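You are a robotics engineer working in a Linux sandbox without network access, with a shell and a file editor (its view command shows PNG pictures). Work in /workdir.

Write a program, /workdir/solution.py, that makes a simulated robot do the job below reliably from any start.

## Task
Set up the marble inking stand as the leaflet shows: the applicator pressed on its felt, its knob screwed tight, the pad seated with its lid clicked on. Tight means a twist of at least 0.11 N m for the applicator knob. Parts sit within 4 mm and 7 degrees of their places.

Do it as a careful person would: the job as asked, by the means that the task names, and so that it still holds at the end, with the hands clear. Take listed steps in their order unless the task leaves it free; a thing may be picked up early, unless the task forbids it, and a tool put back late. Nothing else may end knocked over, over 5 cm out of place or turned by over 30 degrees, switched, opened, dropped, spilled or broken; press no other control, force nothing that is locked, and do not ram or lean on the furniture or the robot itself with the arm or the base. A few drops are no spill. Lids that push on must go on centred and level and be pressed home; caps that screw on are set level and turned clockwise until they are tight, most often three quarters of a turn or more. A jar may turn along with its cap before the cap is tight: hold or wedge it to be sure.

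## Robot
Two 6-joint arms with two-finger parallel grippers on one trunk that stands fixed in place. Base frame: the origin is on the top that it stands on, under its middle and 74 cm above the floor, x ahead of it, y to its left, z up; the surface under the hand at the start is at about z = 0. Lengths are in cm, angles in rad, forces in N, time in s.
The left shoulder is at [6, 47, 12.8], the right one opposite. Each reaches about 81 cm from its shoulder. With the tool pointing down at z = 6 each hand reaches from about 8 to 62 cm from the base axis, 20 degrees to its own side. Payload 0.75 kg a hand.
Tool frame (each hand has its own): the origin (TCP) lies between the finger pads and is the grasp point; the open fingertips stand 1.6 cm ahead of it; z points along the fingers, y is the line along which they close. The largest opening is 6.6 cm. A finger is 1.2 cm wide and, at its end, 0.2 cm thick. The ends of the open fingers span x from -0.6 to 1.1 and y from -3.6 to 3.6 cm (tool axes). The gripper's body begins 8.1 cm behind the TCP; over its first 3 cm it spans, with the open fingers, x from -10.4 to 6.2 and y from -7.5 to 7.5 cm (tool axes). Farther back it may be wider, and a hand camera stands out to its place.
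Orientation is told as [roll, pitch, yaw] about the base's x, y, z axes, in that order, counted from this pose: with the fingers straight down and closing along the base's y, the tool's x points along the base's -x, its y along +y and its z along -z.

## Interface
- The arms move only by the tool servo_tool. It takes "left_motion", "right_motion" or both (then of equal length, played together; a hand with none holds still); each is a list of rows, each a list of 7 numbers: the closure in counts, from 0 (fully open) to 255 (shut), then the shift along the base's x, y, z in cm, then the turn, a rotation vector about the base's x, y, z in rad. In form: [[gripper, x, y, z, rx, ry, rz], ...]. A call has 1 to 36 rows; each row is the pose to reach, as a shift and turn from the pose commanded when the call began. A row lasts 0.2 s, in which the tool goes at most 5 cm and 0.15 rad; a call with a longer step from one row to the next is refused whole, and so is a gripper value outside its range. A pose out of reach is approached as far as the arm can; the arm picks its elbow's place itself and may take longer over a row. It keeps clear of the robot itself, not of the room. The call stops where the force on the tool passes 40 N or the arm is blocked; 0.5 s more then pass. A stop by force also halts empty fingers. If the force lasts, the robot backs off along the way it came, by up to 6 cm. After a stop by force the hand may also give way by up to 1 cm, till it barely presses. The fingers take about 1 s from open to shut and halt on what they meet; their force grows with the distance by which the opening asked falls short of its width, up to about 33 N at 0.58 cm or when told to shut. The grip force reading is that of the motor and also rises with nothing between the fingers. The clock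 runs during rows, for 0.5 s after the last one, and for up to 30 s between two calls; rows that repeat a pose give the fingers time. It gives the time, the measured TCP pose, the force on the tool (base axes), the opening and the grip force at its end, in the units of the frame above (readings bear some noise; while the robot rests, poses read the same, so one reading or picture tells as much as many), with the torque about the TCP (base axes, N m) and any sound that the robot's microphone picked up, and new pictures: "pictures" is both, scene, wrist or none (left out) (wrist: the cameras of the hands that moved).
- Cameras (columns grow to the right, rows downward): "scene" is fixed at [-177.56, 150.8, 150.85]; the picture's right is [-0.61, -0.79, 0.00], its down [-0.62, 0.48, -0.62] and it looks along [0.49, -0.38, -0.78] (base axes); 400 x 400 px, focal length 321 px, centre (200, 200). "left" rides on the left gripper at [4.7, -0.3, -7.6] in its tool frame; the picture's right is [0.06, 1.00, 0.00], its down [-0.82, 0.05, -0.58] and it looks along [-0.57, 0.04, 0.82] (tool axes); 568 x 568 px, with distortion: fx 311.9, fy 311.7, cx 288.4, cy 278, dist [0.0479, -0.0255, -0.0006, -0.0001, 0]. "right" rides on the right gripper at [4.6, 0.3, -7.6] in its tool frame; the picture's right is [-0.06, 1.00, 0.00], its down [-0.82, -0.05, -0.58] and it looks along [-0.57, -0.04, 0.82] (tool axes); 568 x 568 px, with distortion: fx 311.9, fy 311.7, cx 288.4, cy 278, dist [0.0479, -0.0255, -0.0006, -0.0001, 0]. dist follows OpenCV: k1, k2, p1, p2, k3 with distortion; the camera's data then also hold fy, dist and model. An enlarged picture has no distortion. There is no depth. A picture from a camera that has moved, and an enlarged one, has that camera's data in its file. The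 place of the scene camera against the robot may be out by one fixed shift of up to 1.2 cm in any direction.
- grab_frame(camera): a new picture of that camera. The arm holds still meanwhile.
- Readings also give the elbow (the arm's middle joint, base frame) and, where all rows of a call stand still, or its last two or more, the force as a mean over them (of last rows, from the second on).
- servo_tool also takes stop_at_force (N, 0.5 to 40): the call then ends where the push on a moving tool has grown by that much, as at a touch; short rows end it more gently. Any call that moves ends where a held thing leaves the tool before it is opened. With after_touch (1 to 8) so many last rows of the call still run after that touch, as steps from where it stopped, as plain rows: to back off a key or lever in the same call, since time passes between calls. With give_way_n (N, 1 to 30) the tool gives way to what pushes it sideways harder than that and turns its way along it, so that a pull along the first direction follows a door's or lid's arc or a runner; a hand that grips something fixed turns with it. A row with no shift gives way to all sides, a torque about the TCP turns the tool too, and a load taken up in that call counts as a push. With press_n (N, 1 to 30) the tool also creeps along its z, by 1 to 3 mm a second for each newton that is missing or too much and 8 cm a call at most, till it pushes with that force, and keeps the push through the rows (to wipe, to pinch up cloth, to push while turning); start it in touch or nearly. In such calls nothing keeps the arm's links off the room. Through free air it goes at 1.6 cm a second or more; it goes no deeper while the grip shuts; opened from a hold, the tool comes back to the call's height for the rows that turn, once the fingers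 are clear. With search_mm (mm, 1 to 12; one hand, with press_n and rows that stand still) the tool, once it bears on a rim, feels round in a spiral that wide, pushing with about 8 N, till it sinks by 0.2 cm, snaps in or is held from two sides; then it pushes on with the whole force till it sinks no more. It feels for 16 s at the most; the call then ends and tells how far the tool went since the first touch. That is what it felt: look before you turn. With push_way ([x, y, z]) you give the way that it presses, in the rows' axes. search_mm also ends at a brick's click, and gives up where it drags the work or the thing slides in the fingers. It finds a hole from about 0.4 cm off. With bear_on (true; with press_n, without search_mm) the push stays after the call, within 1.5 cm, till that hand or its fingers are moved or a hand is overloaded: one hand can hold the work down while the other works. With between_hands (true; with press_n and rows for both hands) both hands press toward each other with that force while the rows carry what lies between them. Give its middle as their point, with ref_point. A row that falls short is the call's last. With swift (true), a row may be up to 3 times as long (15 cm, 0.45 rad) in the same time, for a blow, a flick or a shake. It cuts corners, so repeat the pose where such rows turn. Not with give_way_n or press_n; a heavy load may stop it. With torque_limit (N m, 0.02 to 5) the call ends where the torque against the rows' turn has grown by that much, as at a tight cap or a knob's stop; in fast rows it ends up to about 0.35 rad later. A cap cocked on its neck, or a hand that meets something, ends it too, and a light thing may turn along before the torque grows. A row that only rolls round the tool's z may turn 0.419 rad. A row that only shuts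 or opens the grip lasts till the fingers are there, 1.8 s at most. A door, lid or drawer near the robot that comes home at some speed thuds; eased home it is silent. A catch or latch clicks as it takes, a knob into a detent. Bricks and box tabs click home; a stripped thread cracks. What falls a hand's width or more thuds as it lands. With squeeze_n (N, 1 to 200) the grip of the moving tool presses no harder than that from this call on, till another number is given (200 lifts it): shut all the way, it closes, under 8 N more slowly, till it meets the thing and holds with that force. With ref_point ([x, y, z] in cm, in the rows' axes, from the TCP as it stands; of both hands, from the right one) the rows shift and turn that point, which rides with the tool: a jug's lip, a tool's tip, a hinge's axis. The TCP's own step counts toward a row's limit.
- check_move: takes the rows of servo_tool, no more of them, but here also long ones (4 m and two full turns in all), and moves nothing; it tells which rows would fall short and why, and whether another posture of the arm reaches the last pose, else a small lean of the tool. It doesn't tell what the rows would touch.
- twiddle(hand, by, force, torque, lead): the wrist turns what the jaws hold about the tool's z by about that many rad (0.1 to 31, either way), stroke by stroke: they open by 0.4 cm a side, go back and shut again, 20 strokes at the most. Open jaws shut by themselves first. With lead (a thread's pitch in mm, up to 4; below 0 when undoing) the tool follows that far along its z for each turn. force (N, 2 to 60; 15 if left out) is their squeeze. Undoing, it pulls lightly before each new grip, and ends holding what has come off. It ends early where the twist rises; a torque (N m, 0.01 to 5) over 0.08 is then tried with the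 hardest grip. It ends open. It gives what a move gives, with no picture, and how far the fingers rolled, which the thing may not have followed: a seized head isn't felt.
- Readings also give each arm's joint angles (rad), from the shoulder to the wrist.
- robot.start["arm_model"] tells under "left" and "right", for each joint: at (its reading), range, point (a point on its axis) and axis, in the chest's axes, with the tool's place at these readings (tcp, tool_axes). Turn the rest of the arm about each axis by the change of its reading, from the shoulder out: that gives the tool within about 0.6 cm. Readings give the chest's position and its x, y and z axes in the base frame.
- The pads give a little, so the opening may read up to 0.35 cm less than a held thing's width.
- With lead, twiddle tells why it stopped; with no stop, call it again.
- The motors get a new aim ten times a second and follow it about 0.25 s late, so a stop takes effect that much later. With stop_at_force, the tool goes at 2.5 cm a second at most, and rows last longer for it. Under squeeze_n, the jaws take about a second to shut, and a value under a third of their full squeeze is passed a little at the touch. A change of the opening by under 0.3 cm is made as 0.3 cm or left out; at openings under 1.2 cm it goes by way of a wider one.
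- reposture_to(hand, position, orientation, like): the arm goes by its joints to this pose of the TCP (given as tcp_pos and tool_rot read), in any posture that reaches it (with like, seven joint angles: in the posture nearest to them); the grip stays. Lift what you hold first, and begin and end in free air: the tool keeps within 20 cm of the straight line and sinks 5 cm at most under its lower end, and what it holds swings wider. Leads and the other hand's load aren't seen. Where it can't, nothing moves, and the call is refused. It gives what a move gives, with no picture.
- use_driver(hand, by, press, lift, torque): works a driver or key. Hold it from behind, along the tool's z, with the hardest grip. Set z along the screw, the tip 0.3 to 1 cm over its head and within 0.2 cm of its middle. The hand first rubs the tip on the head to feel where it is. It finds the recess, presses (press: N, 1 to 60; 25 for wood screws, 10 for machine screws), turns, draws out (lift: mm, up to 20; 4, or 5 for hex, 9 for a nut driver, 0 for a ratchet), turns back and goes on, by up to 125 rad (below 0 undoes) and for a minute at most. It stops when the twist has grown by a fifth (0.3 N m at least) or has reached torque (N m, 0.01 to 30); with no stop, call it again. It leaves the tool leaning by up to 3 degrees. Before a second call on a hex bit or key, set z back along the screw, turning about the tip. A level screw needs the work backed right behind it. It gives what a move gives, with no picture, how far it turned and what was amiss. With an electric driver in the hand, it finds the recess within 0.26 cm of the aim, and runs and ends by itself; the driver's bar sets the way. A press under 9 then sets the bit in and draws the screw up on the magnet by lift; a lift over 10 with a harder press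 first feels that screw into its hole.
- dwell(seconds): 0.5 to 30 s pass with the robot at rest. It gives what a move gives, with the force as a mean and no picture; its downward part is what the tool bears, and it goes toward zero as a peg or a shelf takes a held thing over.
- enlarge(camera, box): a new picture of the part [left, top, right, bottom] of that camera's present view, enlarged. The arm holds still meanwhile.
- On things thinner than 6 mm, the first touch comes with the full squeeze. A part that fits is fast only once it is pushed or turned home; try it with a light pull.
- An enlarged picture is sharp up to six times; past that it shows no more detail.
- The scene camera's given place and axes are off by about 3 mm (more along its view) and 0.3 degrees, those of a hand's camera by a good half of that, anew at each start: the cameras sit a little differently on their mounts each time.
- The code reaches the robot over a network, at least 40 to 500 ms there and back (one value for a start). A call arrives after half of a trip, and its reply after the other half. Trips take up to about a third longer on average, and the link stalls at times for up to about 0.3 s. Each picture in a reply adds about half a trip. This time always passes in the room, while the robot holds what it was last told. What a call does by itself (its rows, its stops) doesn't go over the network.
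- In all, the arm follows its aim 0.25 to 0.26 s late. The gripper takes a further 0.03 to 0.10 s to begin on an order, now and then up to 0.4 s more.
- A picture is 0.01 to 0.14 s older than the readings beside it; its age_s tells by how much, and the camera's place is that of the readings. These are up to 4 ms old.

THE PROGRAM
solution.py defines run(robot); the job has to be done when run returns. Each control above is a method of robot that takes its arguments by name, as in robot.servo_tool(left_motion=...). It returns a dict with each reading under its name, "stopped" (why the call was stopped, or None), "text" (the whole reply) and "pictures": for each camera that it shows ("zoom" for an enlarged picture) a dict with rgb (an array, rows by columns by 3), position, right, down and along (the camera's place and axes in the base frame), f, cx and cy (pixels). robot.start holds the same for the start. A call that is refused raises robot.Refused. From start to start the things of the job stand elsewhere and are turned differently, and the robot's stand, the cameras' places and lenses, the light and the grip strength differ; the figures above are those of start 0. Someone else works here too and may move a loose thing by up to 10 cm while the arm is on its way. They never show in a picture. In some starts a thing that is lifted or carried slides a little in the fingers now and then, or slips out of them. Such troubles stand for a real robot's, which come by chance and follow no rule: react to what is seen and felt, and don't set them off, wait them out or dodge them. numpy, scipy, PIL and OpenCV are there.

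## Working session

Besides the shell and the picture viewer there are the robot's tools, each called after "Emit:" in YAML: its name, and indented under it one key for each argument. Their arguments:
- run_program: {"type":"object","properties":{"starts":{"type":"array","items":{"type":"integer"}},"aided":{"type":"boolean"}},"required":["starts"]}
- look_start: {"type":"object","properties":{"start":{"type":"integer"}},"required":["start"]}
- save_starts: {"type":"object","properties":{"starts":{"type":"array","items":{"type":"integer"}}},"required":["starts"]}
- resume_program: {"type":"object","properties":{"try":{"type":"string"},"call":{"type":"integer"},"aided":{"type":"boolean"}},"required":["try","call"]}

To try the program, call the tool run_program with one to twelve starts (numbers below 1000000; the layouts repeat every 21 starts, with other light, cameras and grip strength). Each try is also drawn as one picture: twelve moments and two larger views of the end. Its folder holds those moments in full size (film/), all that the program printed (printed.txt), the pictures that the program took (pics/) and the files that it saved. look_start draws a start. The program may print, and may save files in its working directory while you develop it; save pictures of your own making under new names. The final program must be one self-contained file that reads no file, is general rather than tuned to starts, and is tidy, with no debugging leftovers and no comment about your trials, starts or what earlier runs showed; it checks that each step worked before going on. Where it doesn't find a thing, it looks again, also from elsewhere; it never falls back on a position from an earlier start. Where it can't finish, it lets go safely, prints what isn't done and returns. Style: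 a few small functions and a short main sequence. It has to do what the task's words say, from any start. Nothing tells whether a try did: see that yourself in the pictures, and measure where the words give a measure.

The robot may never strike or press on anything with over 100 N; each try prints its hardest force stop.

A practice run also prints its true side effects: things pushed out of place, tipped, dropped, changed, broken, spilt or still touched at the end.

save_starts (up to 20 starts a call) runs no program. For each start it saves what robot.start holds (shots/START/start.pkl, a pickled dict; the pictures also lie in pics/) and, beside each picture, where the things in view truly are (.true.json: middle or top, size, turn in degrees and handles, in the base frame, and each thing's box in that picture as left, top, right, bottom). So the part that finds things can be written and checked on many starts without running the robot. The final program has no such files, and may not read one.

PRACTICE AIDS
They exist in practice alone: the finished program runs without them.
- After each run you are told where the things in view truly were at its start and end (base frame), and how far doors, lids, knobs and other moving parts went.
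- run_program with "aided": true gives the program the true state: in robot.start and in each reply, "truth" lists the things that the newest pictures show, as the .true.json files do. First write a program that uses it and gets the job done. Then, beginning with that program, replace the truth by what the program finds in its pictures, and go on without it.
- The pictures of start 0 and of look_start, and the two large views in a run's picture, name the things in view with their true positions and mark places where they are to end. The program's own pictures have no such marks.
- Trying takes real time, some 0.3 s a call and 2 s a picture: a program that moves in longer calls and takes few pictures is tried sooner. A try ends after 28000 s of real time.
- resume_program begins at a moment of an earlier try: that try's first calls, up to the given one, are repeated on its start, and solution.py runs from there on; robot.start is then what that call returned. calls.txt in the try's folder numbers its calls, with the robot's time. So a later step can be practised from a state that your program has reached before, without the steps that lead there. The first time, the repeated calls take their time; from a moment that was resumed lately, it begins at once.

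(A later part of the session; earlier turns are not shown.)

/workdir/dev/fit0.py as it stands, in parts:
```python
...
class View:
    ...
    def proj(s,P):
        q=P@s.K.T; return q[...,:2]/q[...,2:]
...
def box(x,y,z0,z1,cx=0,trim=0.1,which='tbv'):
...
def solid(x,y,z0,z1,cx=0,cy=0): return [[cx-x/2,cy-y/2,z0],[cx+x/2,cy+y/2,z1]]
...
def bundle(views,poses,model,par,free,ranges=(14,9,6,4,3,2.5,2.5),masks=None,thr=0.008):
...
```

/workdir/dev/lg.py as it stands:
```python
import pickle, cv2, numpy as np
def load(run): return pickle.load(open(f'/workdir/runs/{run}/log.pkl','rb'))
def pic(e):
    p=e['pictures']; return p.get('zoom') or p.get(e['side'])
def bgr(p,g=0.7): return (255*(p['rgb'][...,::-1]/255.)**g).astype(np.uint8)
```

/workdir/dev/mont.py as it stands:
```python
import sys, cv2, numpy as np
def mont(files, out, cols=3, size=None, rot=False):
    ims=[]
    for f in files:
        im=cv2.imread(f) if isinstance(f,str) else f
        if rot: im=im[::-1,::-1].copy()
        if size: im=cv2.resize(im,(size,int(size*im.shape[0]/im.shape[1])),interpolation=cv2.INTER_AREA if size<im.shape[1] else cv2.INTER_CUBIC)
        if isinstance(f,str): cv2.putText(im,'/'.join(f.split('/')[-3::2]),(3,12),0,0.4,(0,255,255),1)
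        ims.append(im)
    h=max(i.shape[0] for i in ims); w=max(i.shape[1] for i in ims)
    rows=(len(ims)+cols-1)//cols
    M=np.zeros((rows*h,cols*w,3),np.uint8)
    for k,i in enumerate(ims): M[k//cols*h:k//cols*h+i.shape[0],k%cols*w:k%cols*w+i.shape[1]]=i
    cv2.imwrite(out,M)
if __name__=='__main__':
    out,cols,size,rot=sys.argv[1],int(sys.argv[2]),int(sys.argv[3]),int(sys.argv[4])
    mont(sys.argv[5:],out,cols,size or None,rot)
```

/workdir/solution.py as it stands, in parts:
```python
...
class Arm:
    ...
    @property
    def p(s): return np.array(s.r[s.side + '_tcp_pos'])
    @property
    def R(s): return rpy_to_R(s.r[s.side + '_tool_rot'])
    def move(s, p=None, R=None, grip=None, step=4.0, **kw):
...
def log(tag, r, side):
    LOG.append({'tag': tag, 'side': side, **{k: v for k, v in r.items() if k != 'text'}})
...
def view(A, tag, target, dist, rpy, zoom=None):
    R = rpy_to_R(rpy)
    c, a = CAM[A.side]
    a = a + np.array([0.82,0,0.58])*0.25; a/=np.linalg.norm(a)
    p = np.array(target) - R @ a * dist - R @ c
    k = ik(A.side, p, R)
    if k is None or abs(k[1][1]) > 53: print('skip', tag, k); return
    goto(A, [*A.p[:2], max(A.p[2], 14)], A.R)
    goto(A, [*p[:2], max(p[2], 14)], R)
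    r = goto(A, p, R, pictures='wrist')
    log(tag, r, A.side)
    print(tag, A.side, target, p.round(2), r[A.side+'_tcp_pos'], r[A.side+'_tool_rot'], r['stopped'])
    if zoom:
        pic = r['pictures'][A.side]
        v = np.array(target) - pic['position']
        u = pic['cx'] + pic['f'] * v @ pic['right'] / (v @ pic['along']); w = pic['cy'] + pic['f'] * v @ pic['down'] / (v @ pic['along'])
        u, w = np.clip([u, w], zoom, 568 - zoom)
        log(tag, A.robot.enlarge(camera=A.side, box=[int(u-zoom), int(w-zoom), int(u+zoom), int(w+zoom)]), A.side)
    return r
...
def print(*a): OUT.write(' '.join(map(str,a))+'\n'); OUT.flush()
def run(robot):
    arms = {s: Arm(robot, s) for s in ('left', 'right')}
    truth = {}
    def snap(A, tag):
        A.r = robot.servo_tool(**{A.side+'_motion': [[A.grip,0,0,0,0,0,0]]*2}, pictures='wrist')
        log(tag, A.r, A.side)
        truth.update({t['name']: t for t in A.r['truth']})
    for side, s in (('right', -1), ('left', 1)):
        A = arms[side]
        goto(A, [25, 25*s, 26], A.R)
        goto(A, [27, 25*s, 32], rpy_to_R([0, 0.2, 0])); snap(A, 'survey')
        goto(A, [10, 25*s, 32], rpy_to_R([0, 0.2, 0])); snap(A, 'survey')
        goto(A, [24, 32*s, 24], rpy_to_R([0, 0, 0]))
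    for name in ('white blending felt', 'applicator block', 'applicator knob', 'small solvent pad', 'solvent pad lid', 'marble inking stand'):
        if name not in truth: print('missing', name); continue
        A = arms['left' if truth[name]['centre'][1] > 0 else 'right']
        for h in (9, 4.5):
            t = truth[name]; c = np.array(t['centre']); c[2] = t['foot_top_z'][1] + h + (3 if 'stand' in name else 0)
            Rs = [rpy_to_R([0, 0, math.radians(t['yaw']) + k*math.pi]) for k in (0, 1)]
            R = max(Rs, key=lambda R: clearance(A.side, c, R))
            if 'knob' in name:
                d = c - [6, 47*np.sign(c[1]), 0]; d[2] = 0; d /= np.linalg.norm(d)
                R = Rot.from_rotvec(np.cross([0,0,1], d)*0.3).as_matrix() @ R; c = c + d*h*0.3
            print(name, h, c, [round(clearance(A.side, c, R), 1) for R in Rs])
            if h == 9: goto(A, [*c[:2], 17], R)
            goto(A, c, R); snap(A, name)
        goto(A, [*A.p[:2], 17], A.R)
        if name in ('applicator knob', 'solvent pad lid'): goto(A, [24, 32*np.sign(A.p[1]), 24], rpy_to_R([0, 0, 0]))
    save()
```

View /tmp/m.png

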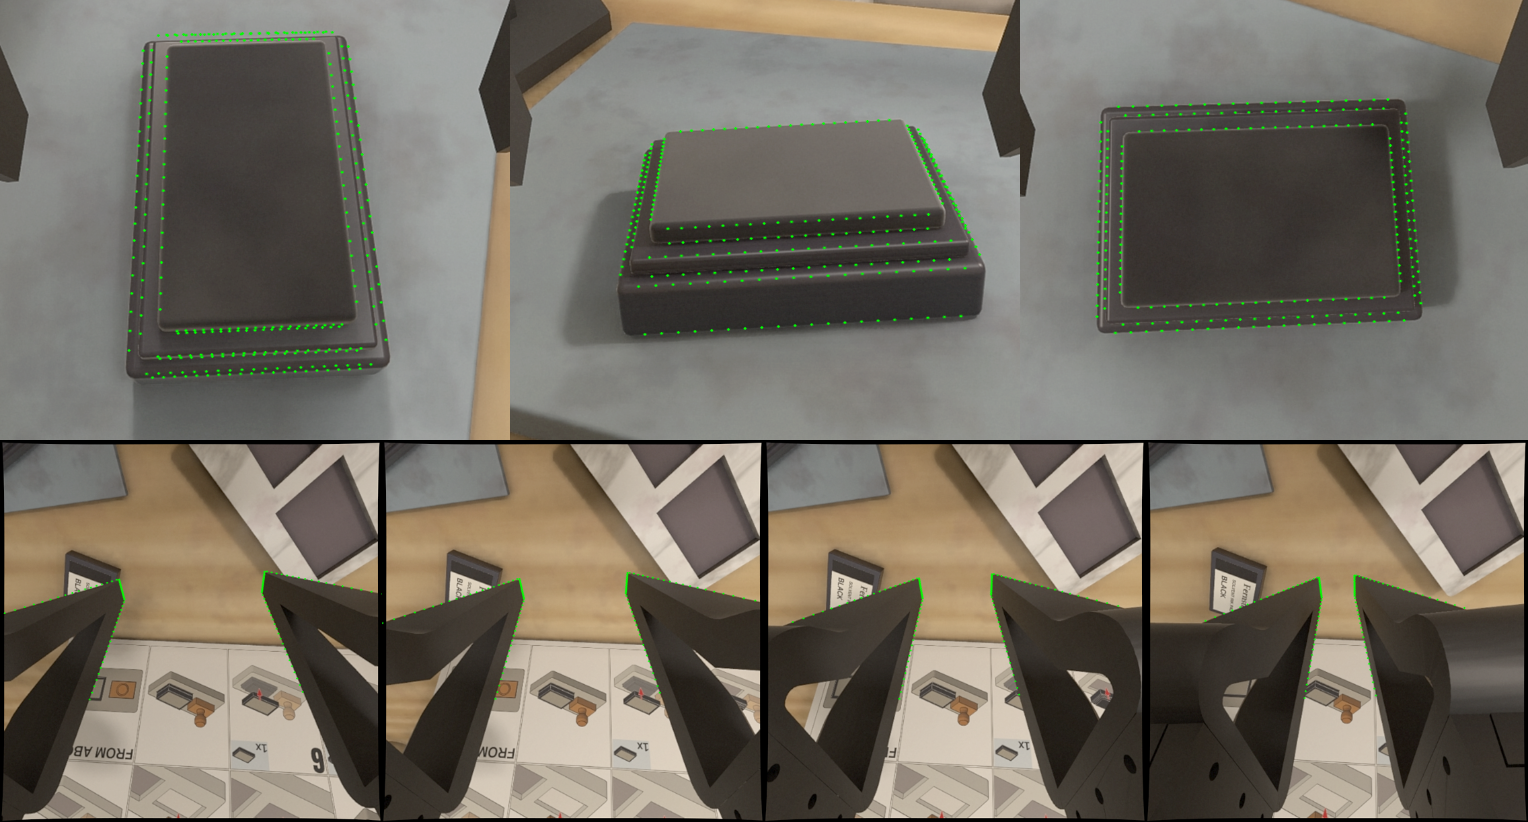

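```bash
cd /workdir
mkdir -p src; cat > src/10_geometry.py <<'EOF'
import math
from dataclasses import dataclass, field
from itertools import product

import cv2
import numpy as np
from scipy.spatial.transform import Rotation

UP = np.array([0.0, 0.0, 1.0])


# ---------------------------------------------------------------- poses (4 x 4, cm and rad)

def shift(x=0.0, y=0.0, z=0.0):
    pose = np.eye(4)
    pose[:3, 3] = x, y, z
    return pose


def turn(x=0.0, y=0.0, z=0.0):
    pose = np.eye(4)
    pose[:3, :3] = Rotation.from_rotvec([x, y, z]).as_matrix()
    return pose


def offset(step):
    return shift(*step[:3]) @ turn(*step[3:])


def as_step(pose):
    return np.r_[pose[:3, 3], Rotation.from_matrix(pose[:3, :3]).as_rotvec()]


def between(a, b):
    """Pose b in the frame of pose a."""
    return np.linalg.inv(a) @ b


def place(pose, points):
    return np.asarray(points, float) @ pose[:3, :3].T + pose[:3, 3]


def heading(pose):
    return math.atan2(pose[1, 0], pose[0, 0])


def lean(pose):
    return math.acos(np.clip(pose[2, 2], -1, 1))


DOWN = turn(y=math.pi)
HALF_TURN = turn(z=math.pi)

EOF
cat > src/20_shapes.py <<'EOF'

# ---------------------------------------------------------------- the things, as convex pieces

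# Weights on log R, G, B that make a piece stand out from what lies around it.
WHITE, DARK, WOOD = (0, 0.2, 0.8), (-0.3, -0.7, 0), (2.0, -2.4, 0)


def slab(length, width, low, high, x=0.0, bevel=0.0):
    corners = np.array(list(product((-1, 1), repeat=3)), float)
    half = np.array([length, width, high - low]) / 2 - bevel
    rounding = np.array([d for d in product((0, 1), repeat=3) if any(d)], float)
    rounding *= bevel / np.linalg.norm(rounding, axis=1, keepdims=True)
    return (corners[:, None] * (half + rounding)).reshape(-1, 3) + [x, 0, (low + high) / 2]


def turned(*profile):
    angles = np.linspace(0, 2 * math.pi, 40, endpoint=False)
    return np.array([[r * math.cos(a), r * math.sin(a), z] for r, z in profile for a in angles])


@dataclass
class Shape:
    """Solid pieces that give the outline, and flat marks on top; z = 0 is the underside."""
    name: str
    tone: tuple
    pieces: list
    marks: list = field(default_factory=list)


STAND_TOP, POCKET_FLOOR = 2.1, 1.45
SMALL_POCKET, LARGE_POCKET = -4.7, 3.6
BLOCK_TOP, PAD_SHOULDER, LID_TOP = 2.2, 1.35, 1.3

STAND = Shape("stand", WHITE,
              [np.vstack([turned((0.8, STAND_TOP)) + [8 * a, 4 * b, 0] for a in (-1, 1) for b in (-1, 1)])],
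              [(slab(5.76, 3.76, STAND_TOP, STAND_TOP, SMALL_POCKET), DARK),
               (slab(7.76, 5.36, STAND_TOP, STAND_TOP, LARGE_POCKET), DARK)])
FELT = Shape("felt", WHITE, [slab(5.4, 3.4, 0, 0.3, bevel=0.1)])
BLOCK = Shape("block", WOOD, [slab(5.6, 3.6, 0, BLOCK_TOP, bevel=0.15)])
PAD = Shape("pad", DARK, [slab(7.6, 5.2, 0, PAD_SHOULDER, bevel=0.12), slab(7.2, 4.8, 1, 1.9, bevel=0.08),
                          slab(6.4, 4.0, 1, 2.3, bevel=0.12)])
LID = Shape("lid", DARK, [slab(7.6, 5.2, 0, LID_TOP, bevel=0.04)],
            [(slab(5.3, 4.25, LID_TOP, LID_TOP, 0.67), WHITE)])
KNOB = Shape("knob", WOOD, [turned((1.0, 0), (1.0, 0.3), (0.78, 0.8)), turned((0.78, 0.8), (0.78, 1.3), (0.9, 1.5)),
                            turned((0.78, 1.3), (1.25, 2.0), (1.4, 2.5), (1.4, 3.0), (1.15, 3.55), (0.8, 3.8))])


def finger(width, side):
    """Tip corners (near and far from the camera) and a point up each of their edges, in the tool frame."""
    points = np.array([[1.13, 0, 1.55], [0.08, 0, 1.55], [1.76, 2.3, -2.43], [-1.62, 0.47, -3.0]])
    return (points + [0, width / 2, 0]) * [1, side, 1]

EOF
cat > src/30_vision.py <<'EOF'

# ---------------------------------------------------------------- seeing

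class Picture:
    """An undistorted hand picture, its camera's pose and the pixels that the fingers hide."""

    def __init__(self, shot, tool, width, mount):
        self.lens = np.array([[shot["f"], 0, shot["cx"]], [0, shot.get("fy", shot["f"]), shot["cy"]], [0, 0, 1]])
        size = shot["rgb"].shape[1::-1]
        maps = cv2.initUndistortRectifyMap(self.lens, np.array(shot.get("dist", [0.0] * 5)), None, self.lens,
                                           size, cv2.CV_32FC1)
        self.rgb = cv2.remap(shot["rgb"], *maps, cv2.INTER_CUBIC, borderMode=cv2.BORDER_REPLICATE)
        self.log = np.log(cv2.GaussianBlur(self.rgb.astype(np.float32), (0, 0), 0.7) + 20)
        self.tool = tool
        self.camera = shift(*(np.array(shot["position"]) + tool[:3, :3] @ mount))
        self.camera[:3, :3] = Rotation.from_matrix(np.array([shot["right"], shot["down"], shot["along"]]).T).as_matrix()
        self.border = (np.minimum(*maps) < 2) | (maps[0] > size[0] - 3) | (maps[1] > size[1] - 3)
        self.hidden = self.border | self.mask([self.finger_outline(width, side) for side in (-1, 1)], 4)

    def pixels(self, points):
        seen = (points - self.camera[:3, 3]) @ self.camera[:3, :3] @ self.lens.T
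        return seen[..., :2] / np.maximum(seen[..., 2:], 0.3)

    def finger_outline(self, width, side):
        near, far, outer, inner = self.pixels(place(self.tool, finger(width, side)))
        return np.array([outer, near, far, far + 9 * (inner - far), outer + [side * 900, 900], outer + [side * 900, -20]])

    def mask(self, polygons, margin):
        mask = np.zeros(self.rgb.shape[:2], np.uint8)
        for polygon in polygons:
            cv2.fillPoly(mask, [np.round(polygon).astype(np.int32)], 1)
        return cv2.dilate(mask, np.ones((2 * margin + 1,) * 2, np.uint8)) > 0

    def hull(self, points):
        return cv2.convexHull(self.pixels(points).astype(np.float32))[:, 0]

    def covered(self, things, margin=4):
        return self.mask([self.hull(place(pose, piece)) for shape, pose in things for piece in shape.pieces], margin)


def lookup(image, pixels, outside=0):
    pixels = pixels.astype(np.float32)
    flat = pixels.reshape(len(pixels), -1, 2)
    values = cv2.remap(image, flat[..., 0], flat[..., 1], cv2.INTER_LINEAR, borderValue=(outside,) * 3)
    return values.reshape(pixels.shape[:-1] + image.shape[2:])


def outline(picture, shape, pose):
    """Points (own frame) along a shape's outline and marks, with outward pixel normals and tones."""
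    hulls = [picture.hull(place(pose, piece)) for piece in shape.pieces]
    found = []
    for index, (cloud, tone) in enumerate([(piece, shape.tone) for piece in shape.pieces] + shape.marks):
        pixels = picture.pixels(place(pose, cloud))
        ring = cv2.convexHull(pixels.astype(np.float32), returnPoints=False)[:, 0]
        sides = pixels[np.roll(ring, -1)] - pixels[ring]
        lengths = np.linalg.norm(sides, axis=1)
        ends = np.cumsum(lengths)
        along = np.arange(1, ends[-1], max(2.5, ends[-1] / 110))
        k = np.searchsorted(ends, along)
        back = ((ends[k] - along) / lengths[k])[:, None]
        points = cloud[ring[k]] * back + cloud[np.roll(ring, -1)[k]] * (1 - back)
        normals = sides[k][:, ::-1] * [1, -1] / lengths[k, None]
        keep = np.ones(len(points), bool)
        for other, hull in enumerate(hulls):
            if other != index < len(hulls):
                probes = picture.pixels(place(pose, points)) + normals
                keep &= [cv2.pointPolygonTest(hull, tuple(p), False) < 0 for p in probes]
        found.append((points[keep], normals[keep], np.tile(tone, (keep.sum(), 1))))
    return [np.vstack(column) for column in zip(*found)]


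def edge_profiles(picture, pixels, normals, tones, hidden, reach):
    """How sharply the tone falls outward, at each half pixel within reach of the expected edge."""
    steps = np.arange(-reach - 1, reach + 1.1, 0.5)
    lines = pixels[:, None] + steps[:, None] * normals[:, None]
    beside = normals[:, None, ::-1] * [1, -1]
    tone = sum(lookup(picture.log, lines + k * beside) for k in (-2, -1, 0, 1, 2)) / 5 @ tones[:, :, None]
    blind = lookup(hidden, lines, outside=1) > 0
    fall = (tone[:, :-4, 0] - tone[:, 4:, 0]) * ~(blind[:, :-4] | blind[:, 4:])
    return np.maximum(fall, 0), ~blind[:, 2:-2]


def search(profiles, slopes, centre, spread):
    """The pose step, drawn about centre, that puts the outline on the strongest edges."""
    random = np.random.default_rng(0)
    rows, middle = np.arange(len(profiles)), profiles.shape[1] // 2
    profiles = profiles / (profiles.max(axis=1, keepdims=True) + 0.08)
    mean, scatter = np.zeros(6), np.diag(spread ** 2)
    for blur in middle / 14 * 0.68 ** np.arange(7):
        soft = cv2.dilate(profiles, np.ones((1, 2 * round(blur) + 1), np.uint8))
        soft = np.pad(cv2.GaussianBlur(soft, (0, 0), blur + 0.5, sigmaY=0.01), ((0, 0), (1, 1)))
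        steps = random.multivariate_normal(mean, scatter, 1500)
        columns = np.clip(np.round(2 * steps @ slopes.T).astype(int) + middle + 1, 0, 2 * middle + 2)
        score = soft[rows, columns].mean(axis=1) - 0.004 * (((steps - centre) / spread) ** 2).sum(axis=1)
        best = steps[np.argsort(score)[-40:]]
        mean, scatter = best.mean(axis=0), 1.5 * np.cov(best.T)
    return best[-1]


def nearest_edges(profiles):
    """Distance to each profile's main peak, favouring near ones, and that peak's height."""
    steps = (np.arange(profiles.shape[1]) - profiles.shape[1] // 2) / 2
    k = 1 + np.argmax((profiles * np.exp(-0.5 * (steps / (0.8 * steps[-1])) ** 2))[:, 1:-1], axis=1)
    low, top, high = (profiles[np.arange(len(k)), k + d] for d in (-1, 0, 1))
    return steps[k] + np.clip(0.25 * (low - high) / np.minimum(low - 2 * top + high, -1e-6), -1, 1), top


@dataclass
class Fit:
    pose: np.ndarray
    support: float = 0.0
    shown: float = 0.0


def fit(picture, shape, guess, spread, behind=()):
    """Fit a shape's pose to the picture's edges; spread is the guess's uncertainty in the shape's own axes."""
    spread = np.array(spread, float)
    hidden = (picture.hidden | picture.covered(behind)).astype(np.float32)
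    pose = guess
    for wide, reach in ((1, 40), (0.4, 14), (0, 4), (0, 3), (0, 3), (0, 3)):
        points, normals, tones = outline(picture, shape, pose)
        pixels = picture.pixels(place(pose, points))
        slopes = np.stack([((picture.pixels(place(pose @ offset(1e-4 * axis), points)) - pixels) * normals).sum(axis=1)
                           for axis in np.eye(6)], axis=1) / 1e-4
        pull = as_step(between(pose, guess))
        if wide:
            reach = int(np.clip(3 * wide * np.linalg.norm(slopes * spread, axis=1).mean(), 5, reach))
        profiles, clear = edge_profiles(picture, pixels, normals, tones, hidden, reach)
        shown = clear[:, 2 * reach - 3:2 * reach + 4].all(axis=1)
        if shown.sum() < 15:
            return Fit(guess)
        if wide:
            pose = pose @ offset(search(profiles[shown], slopes[shown], pull, spread))
            continue
        misses, heights = nearest_edges(profiles)
        step = np.zeros(6)
        for _ in range(5):
            weights = shown * np.minimum(heights / 0.1, 1) ** 2 / (1 + ((misses - slopes @ step) / 0.7) ** 2) ** 2
            step = np.linalg.solve(slopes.T * weights @ slopes + np.diag(spread ** -2),
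                                   slopes.T @ (weights * misses) + pull / spread ** 2)
        pose = pose @ offset(step)
    return Fit(pose, ((np.abs(misses) < 1.2) & (heights > 0.05))[shown].mean(), shown.mean())

EOF
cat > dev/dv.py <<'EOF'
import sys, glob, pickle, os, time
sys.path.insert(0,'/workdir/dev')
for _f in sorted(glob.glob('/workdir/src/*.py')): exec(compile(open(_f).read(), _f, 'exec'))
from lg import load, pic, bgr
from mont import mont
np.set_printoptions(precision=2,suppress=True,linewidth=200)
NAMES={'white blending felt':FELT,'applicator block':BLOCK,'applicator knob':KNOB,'small solvent pad':PAD,'solvent pad lid':LID,'marble inking stand':STAND}
RUNS={s:(f'009_start{s}' if s<10 and s!=2 else f'010_start{s}') for s in range(20)}
def tool_of(e,side=None):
    side=side or e['side']; T=shift(*e[side+'_tcp_pos']); T[:3,:3]=Rotation.from_euler('xyz',e[side+'_tool_rot']).as_matrix(); return T@DOWN
def picture_of(e,mount=np.zeros(3)): return Picture(pic(e),tool_of(e),e[e['side']+'_gripper_width'],mount)
def truth_pose(t):
    T=shift(*t['centre'])@turn(z=math.radians(t['yaw']))
    if 'knob' in t['name'] and t['tilt']>45: T=T@turn(y=math.radians(t['tilt']))
    return T@shift(z=-t['size'][2]/2)
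def overlay(p,things,crop=None,size=300,gamma=0.7):
    im=(255*(p.rgb[...,::-1]/255.)**gamma).astype(np.uint8)
    if crop is None:
        q=np.vstack([p.pixels(place(things[0][1],c)) for c in things[0][0].pieces]); c=(q.min(0)+q.max(0))/2; h=(q.max(0)-q.min(0)).max()/2+14
    else: c,h=np.array(crop[:2],float),crop[2]
    k=size/(2*h); M=np.array([[k,0,size/2-k*c[0]],[0,k,size/2-k*c[1]]])
    im=cv2.warpAffine(im,M,(size,size),flags=cv2.INTER_CUBIC)
    for j,(sh,T) in enumerate(things):
        for u in p.pixels(place(T,outline(p,sh,T)[0]))[::2]:
            cv2.circle(im,tuple(int(x) for x in np.clip((M@[*u,1])*16,-1e5,1e5)),10,[(0,255,0),(0,0,255),(255,0,255),(255,255,0)][j%4],-1,cv2.LINE_AA,4)
    return im
def label(im,s): cv2.putText(im,s,(2,11),0,0.38,(0,0,0),3); cv2.putText(im,s,(2,11),0,0.38,(0,255,255),1); return im
EOF
cat > /tmp/c.py <<'EOF'
import sys; sys.path.insert(0,'/workdir/dev')
from dv import *
rs=np.random.default_rng(1); res={}; t0=time.time(); n=0
for s,r in RUNS.items():
    for e in load(r):
        if e['tag'] not in NAMES or 'knob' in e['tag']: continue
        t=[t for t in e['truth'] if t['name']==e['tag']]
        if not t: continue
        p=picture_of(e); sh=NAMES[e['tag']]; G=truth_pose(t[0])
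        sp=np.array([.7,.7,.5,.15,.15,.1]) if sh is not STAND else np.array([.7,.7,.5,.05,.05,.06])
        fs=[]
        for k in range(3):
            g=G@offset(rs.normal(size=6)*[.4,.4,.3,.02,.02,.05])
            f=fit(p,sh,g,sp)
            if sh is LID: f=max(f,fit(p,sh,g@HALF_TURN,sp),key=lambda f:f.support)
            fs.append(f); n+=1
        b=max(fs,key=lambda f:f.support)
        d=np.array([as_step(between(b.pose,f.pose)) for f in fs])
        res.setdefault(sh.name,[]).append((s,b.support,min(f.support for f in fs),np.abs(d[:,:3]).max(),np.degrees(np.abs(d[:,3:]).max()),np.linalg.norm(as_step(between(G,b.pose))[:3]),math.degrees(lean(b.pose))-t[0]['tilt'],p,b))
print((time.time()-t0)/n)
ims=[]
for k,v in res.items():
    a=np.array([x[:7] for x in v]); print(k,len(a),'support',np.percentile(a[:,1],[0,10,50]),'minsup',np.percentile(a[:,2],[0,10,50]),'dpos',np.percentile(a[:,3],[50,90,100]),'drot',np.percentile(a[:,4],[50,90,100]),'err',np.percentile(a[:,5],[50,100]),'tilt',np.percentile(a[:,6],[0,50,100]))
    for x in sorted(v,key=lambda x:x[1])[:4]: ims.append(label(overlay(x[7],[(NAMES[[n for n in NAMES if NAMES[n].name==k][0]],x[8].pose)],size=240),f'{k} {x[0]} {x[1]:.2f}'))
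mont(ims,'/tmp/m.png',5)
EOF
python3 /tmp/c.py
```

```text
0.055053563912709554
felt 40 support [0.98 1.   1.  ] minsup [0.16 0.99 1.  ] dpos [0.   0.01 3.83] drot [0.09 0.44 3.93] err [0.76 2.85] tilt [0.09 1.71 4.78]
block 40 support [0.7  0.74 0.88] minsup [0.31 0.66 0.77] dpos [0.12 0.74 2.81] drot [ 4.68 14.13 37.63] err [0.78 2.41] tilt [-12.58   2.66  12.63]
pad 40 support [0.   0.84 0.93] minsup [0.   0.75 0.87] dpos [0.14 0.84 1.15] drot [ 3.52 13.34 20.82] err [0.97 1.79] tilt [-7.45  3.37 10.3 ]
lid 40 support [0.49 0.81 0.9 ] minsup [0.27 0.73 0.89] dpos [0.   0.24 3.79] drot [  0.09   2.93 179.85] err [0.85 2.7 ] tilt [-3.    1.45  6.5 ]
stand 40 support [0.46 0.82 0.97] minsup [0.43 0.71 0.89] dpos [0.01 0.35 2.94] drot [0.3  4.28 8.73] err [0.8 2.4] tilt [0.24 1.85 6.36]
```

View /tmp/m.png

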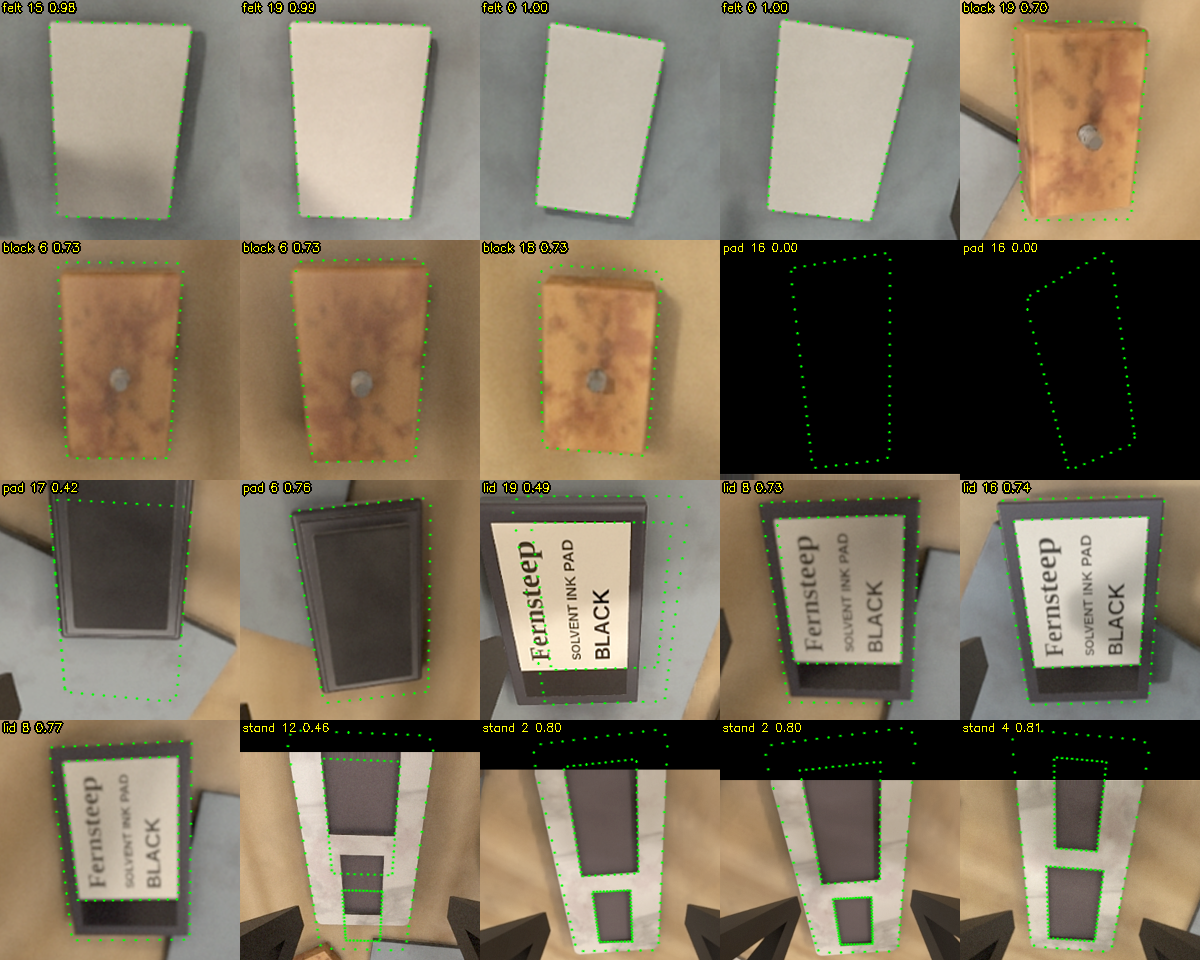

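```bash
cd /workdir; cat > /tmp/d.py <<'EOF'
import sys,json; sys.path.insert(0,'/workdir/dev')
import dv; from dv import *
import fit0
from scipy.optimize import least_squares
def rd(f):
    p=json.load(open(f.replace('.png','.json'))); p['rgb']=cv2.imread(f)[...,::-1].copy(); return p
v=fit0.View(rd('/workdir/runs/004_start0/pics/019_zoom.png'))
k=568/500
uv=np.array([(108,716),(222,656),(416,764),(309,868),(108,783),(303,945),(406,840),(258,734),(259,699)],float); uv=567-(uv-[0,500])*k
def P(h,H): return np.array([(2.75,1.75,h),(2.75,-1.75,h),(-2.75,-1.75,h),(-2.75,1.75,h),(2.75,1.75,0),(-2.75,1.75,0),(-2.75,-1.75,0),(0,0,h),(0,0,H)])
T0=np.linalg.inv(v.T)@shift(27.2,25.8,.8)
r=least_squares(lambda x:(v.proj(place(T0@offset(x[:6]),P(*x[6:])))-uv).ravel(),[0,0,0,0,0,0,2.2,3]); print(r.x,abs(r.fun).max())
T=T0@offset(r.x[:6]); print('stud dia',29*k/v.K[0,0]*place(T,[0,0,2.5])[2])
def blk(p): return fit0.box(5.6,3.6,0,p['h'],trim=.3),[fit0.solid(5.6,3.6,0,p['h'])]
print(fit0.bundle([v],[T],blk,dict(h=r.x[6]),['h'],ranges=(5,4,3,3))[::2])
# knob profile from silhouettes
data=[]
for s,rn in RUNS.items():
    e=[e for e in load(rn) if e['tag']=='applicator knob'][1]; t=[t for t in e['truth'] if t['name']==e['tag']]
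    if not t or s in(0,9): continue
    p=picture_of(e); G=truth_pose(t[0])
    fs=[fit(p,KNOB,G@shift(z=1.9)@turn(x=a)@shift(z=-1.9),[.8,.8,.8,.12,.12,1e-3]) for a in (0,math.pi)]
    f=max(fs,key=lambda f:f.support); print(s,t[0]['tilt'],[round(f.support,2) for f in fs],round(math.degrees(lean(f.pose))),end='; ')
    if f.support>.5: data.append([p,f.pose])
prof=np.array([(1.0,0),(1.0,0.3),(0.78,0.8),(0.78,1.3),(1.25,2.0),(1.4,2.5),(1.4,3.0),(1.15,3.55),(0.8,3.8)])
def mk(pr): return Shape('knob',WOOD,[turned(*pr[:3]),turned(*pr[2:4]),turned(*pr[3:5]),turned(*pr[4:])])
import matplotlib; matplotlib.use('Agg')
import matplotlib.pyplot as plt
fig,ax=plt.subplots(figsize=(9,4))
for p,T in data:
    pts,n,tones=outline(p,KNOB,T); px=p.pixels(place(T,pts))
    pr,cl=edge_profiles(p,px,n,tones,p.hidden.astype(np.float32),5); m,h=nearest_edges(pr)
    Pw=place(T,pts); d=(Pw-p.camera[:3,3])@p.camera[:3,2]
    Q=place(np.linalg.inv(T),Pw+(n*m[:,None]*d[:,None]/312)@p.camera[:3,:2].T)
    ax.plot(Q[:,2],np.hypot(Q[:,0],Q[:,1]),'.',ms=2)
ax.plot(prof[:,1],prof[:,0],'k-'); ax.grid(); ax.set_aspect('equal'); ax.set_ylim(0.4,1.6); fig.savefig('/tmp/m.png',dpi=110,bbox_inches='tight')
EOF
python3 /tmp/d.py
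```

```text
[-0.24  0.1   0.14  0.04 -0.01 -0.11  1.82  2.79] 5.659406232573417
stud dia 0.5923416456014334
({'h': np.float64(1.8620507779792415)}, np.float64(0.225936925835306))
1 90 [np.float64(0.24), np.float64(0.36)] 94; 2 90 [np.float64(0.18), np.float64(0.23)] 88; 3 90 [np.float64(0.33), np.float64(0.32)] 88; 4 76 [np.float64(0.31), np.float64(0.22)] 79; 5 90 [np.float64(0.28), np.float64(0.24)] 88; 6 90 [np.float64(0.26), np.float64(0.27)] 88; 7 90 [np.float64(0.33), np.float64(0.32)] 91; 8 90 [np.float64(0.29), np.float64(0.35)] 87; 10 90 [np.float64(0.29), np.float64(0.28)] 93; 11 90 [np.float64(0.39), np.float64(0.3)] 88; 12 90 [np.float64(0.28), np.float64(0.33)] 90; 13 90 [np.float64(0.4), np.float64(0.34)] 88; 14 90 [np.float64(0.1), np.float64(0.12)] 91; 15 90 [np.float64(0.32), np.float64(0.32)] 95; 16 90 [np.float64(0.2), np.float64(0.4)] 86; 17 90 [np.float64(0.21), np.float64(0.3)] 88; 18 90 [np.float64(0.19), np.float64(0.41)] 89; 19 90 [np.float64(0.23), np.float64(0.47)] 87; Traceback (most recent call last):
  File "/tmp/d.py", line 27, in <module>
    import matplotlib; matplotlib.use('Agg')
    ^^^^^^^^^^^^^^^^^
ModuleNotFoundError: No module named 'matplotlib'
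```

```bash
cd /workdir; ls; ls dev src runs
```

```text
dev
pics
runs
shots
solution.py
src
start0
dev:
base.py
dv.py
fit0.py
lg.py
mont.py

runs:
002_start1
003_start0
004_start0
005_start0
005_start12
005_start2
005_start9
006_start11
007_start11
008_start11
008_start4
009_start0
009_start1
009_start2
009_start3
009_start4
009_start5
009_start6
009_start7
009_start8
009_start9
010_start10
010_start11
010_start12
010_start13
010_start14
010_start15
010_start16
010_start17
010_start18
010_start19
010_start2

src:
10_geometry.py
20_shapes.py
30_vision.py
```

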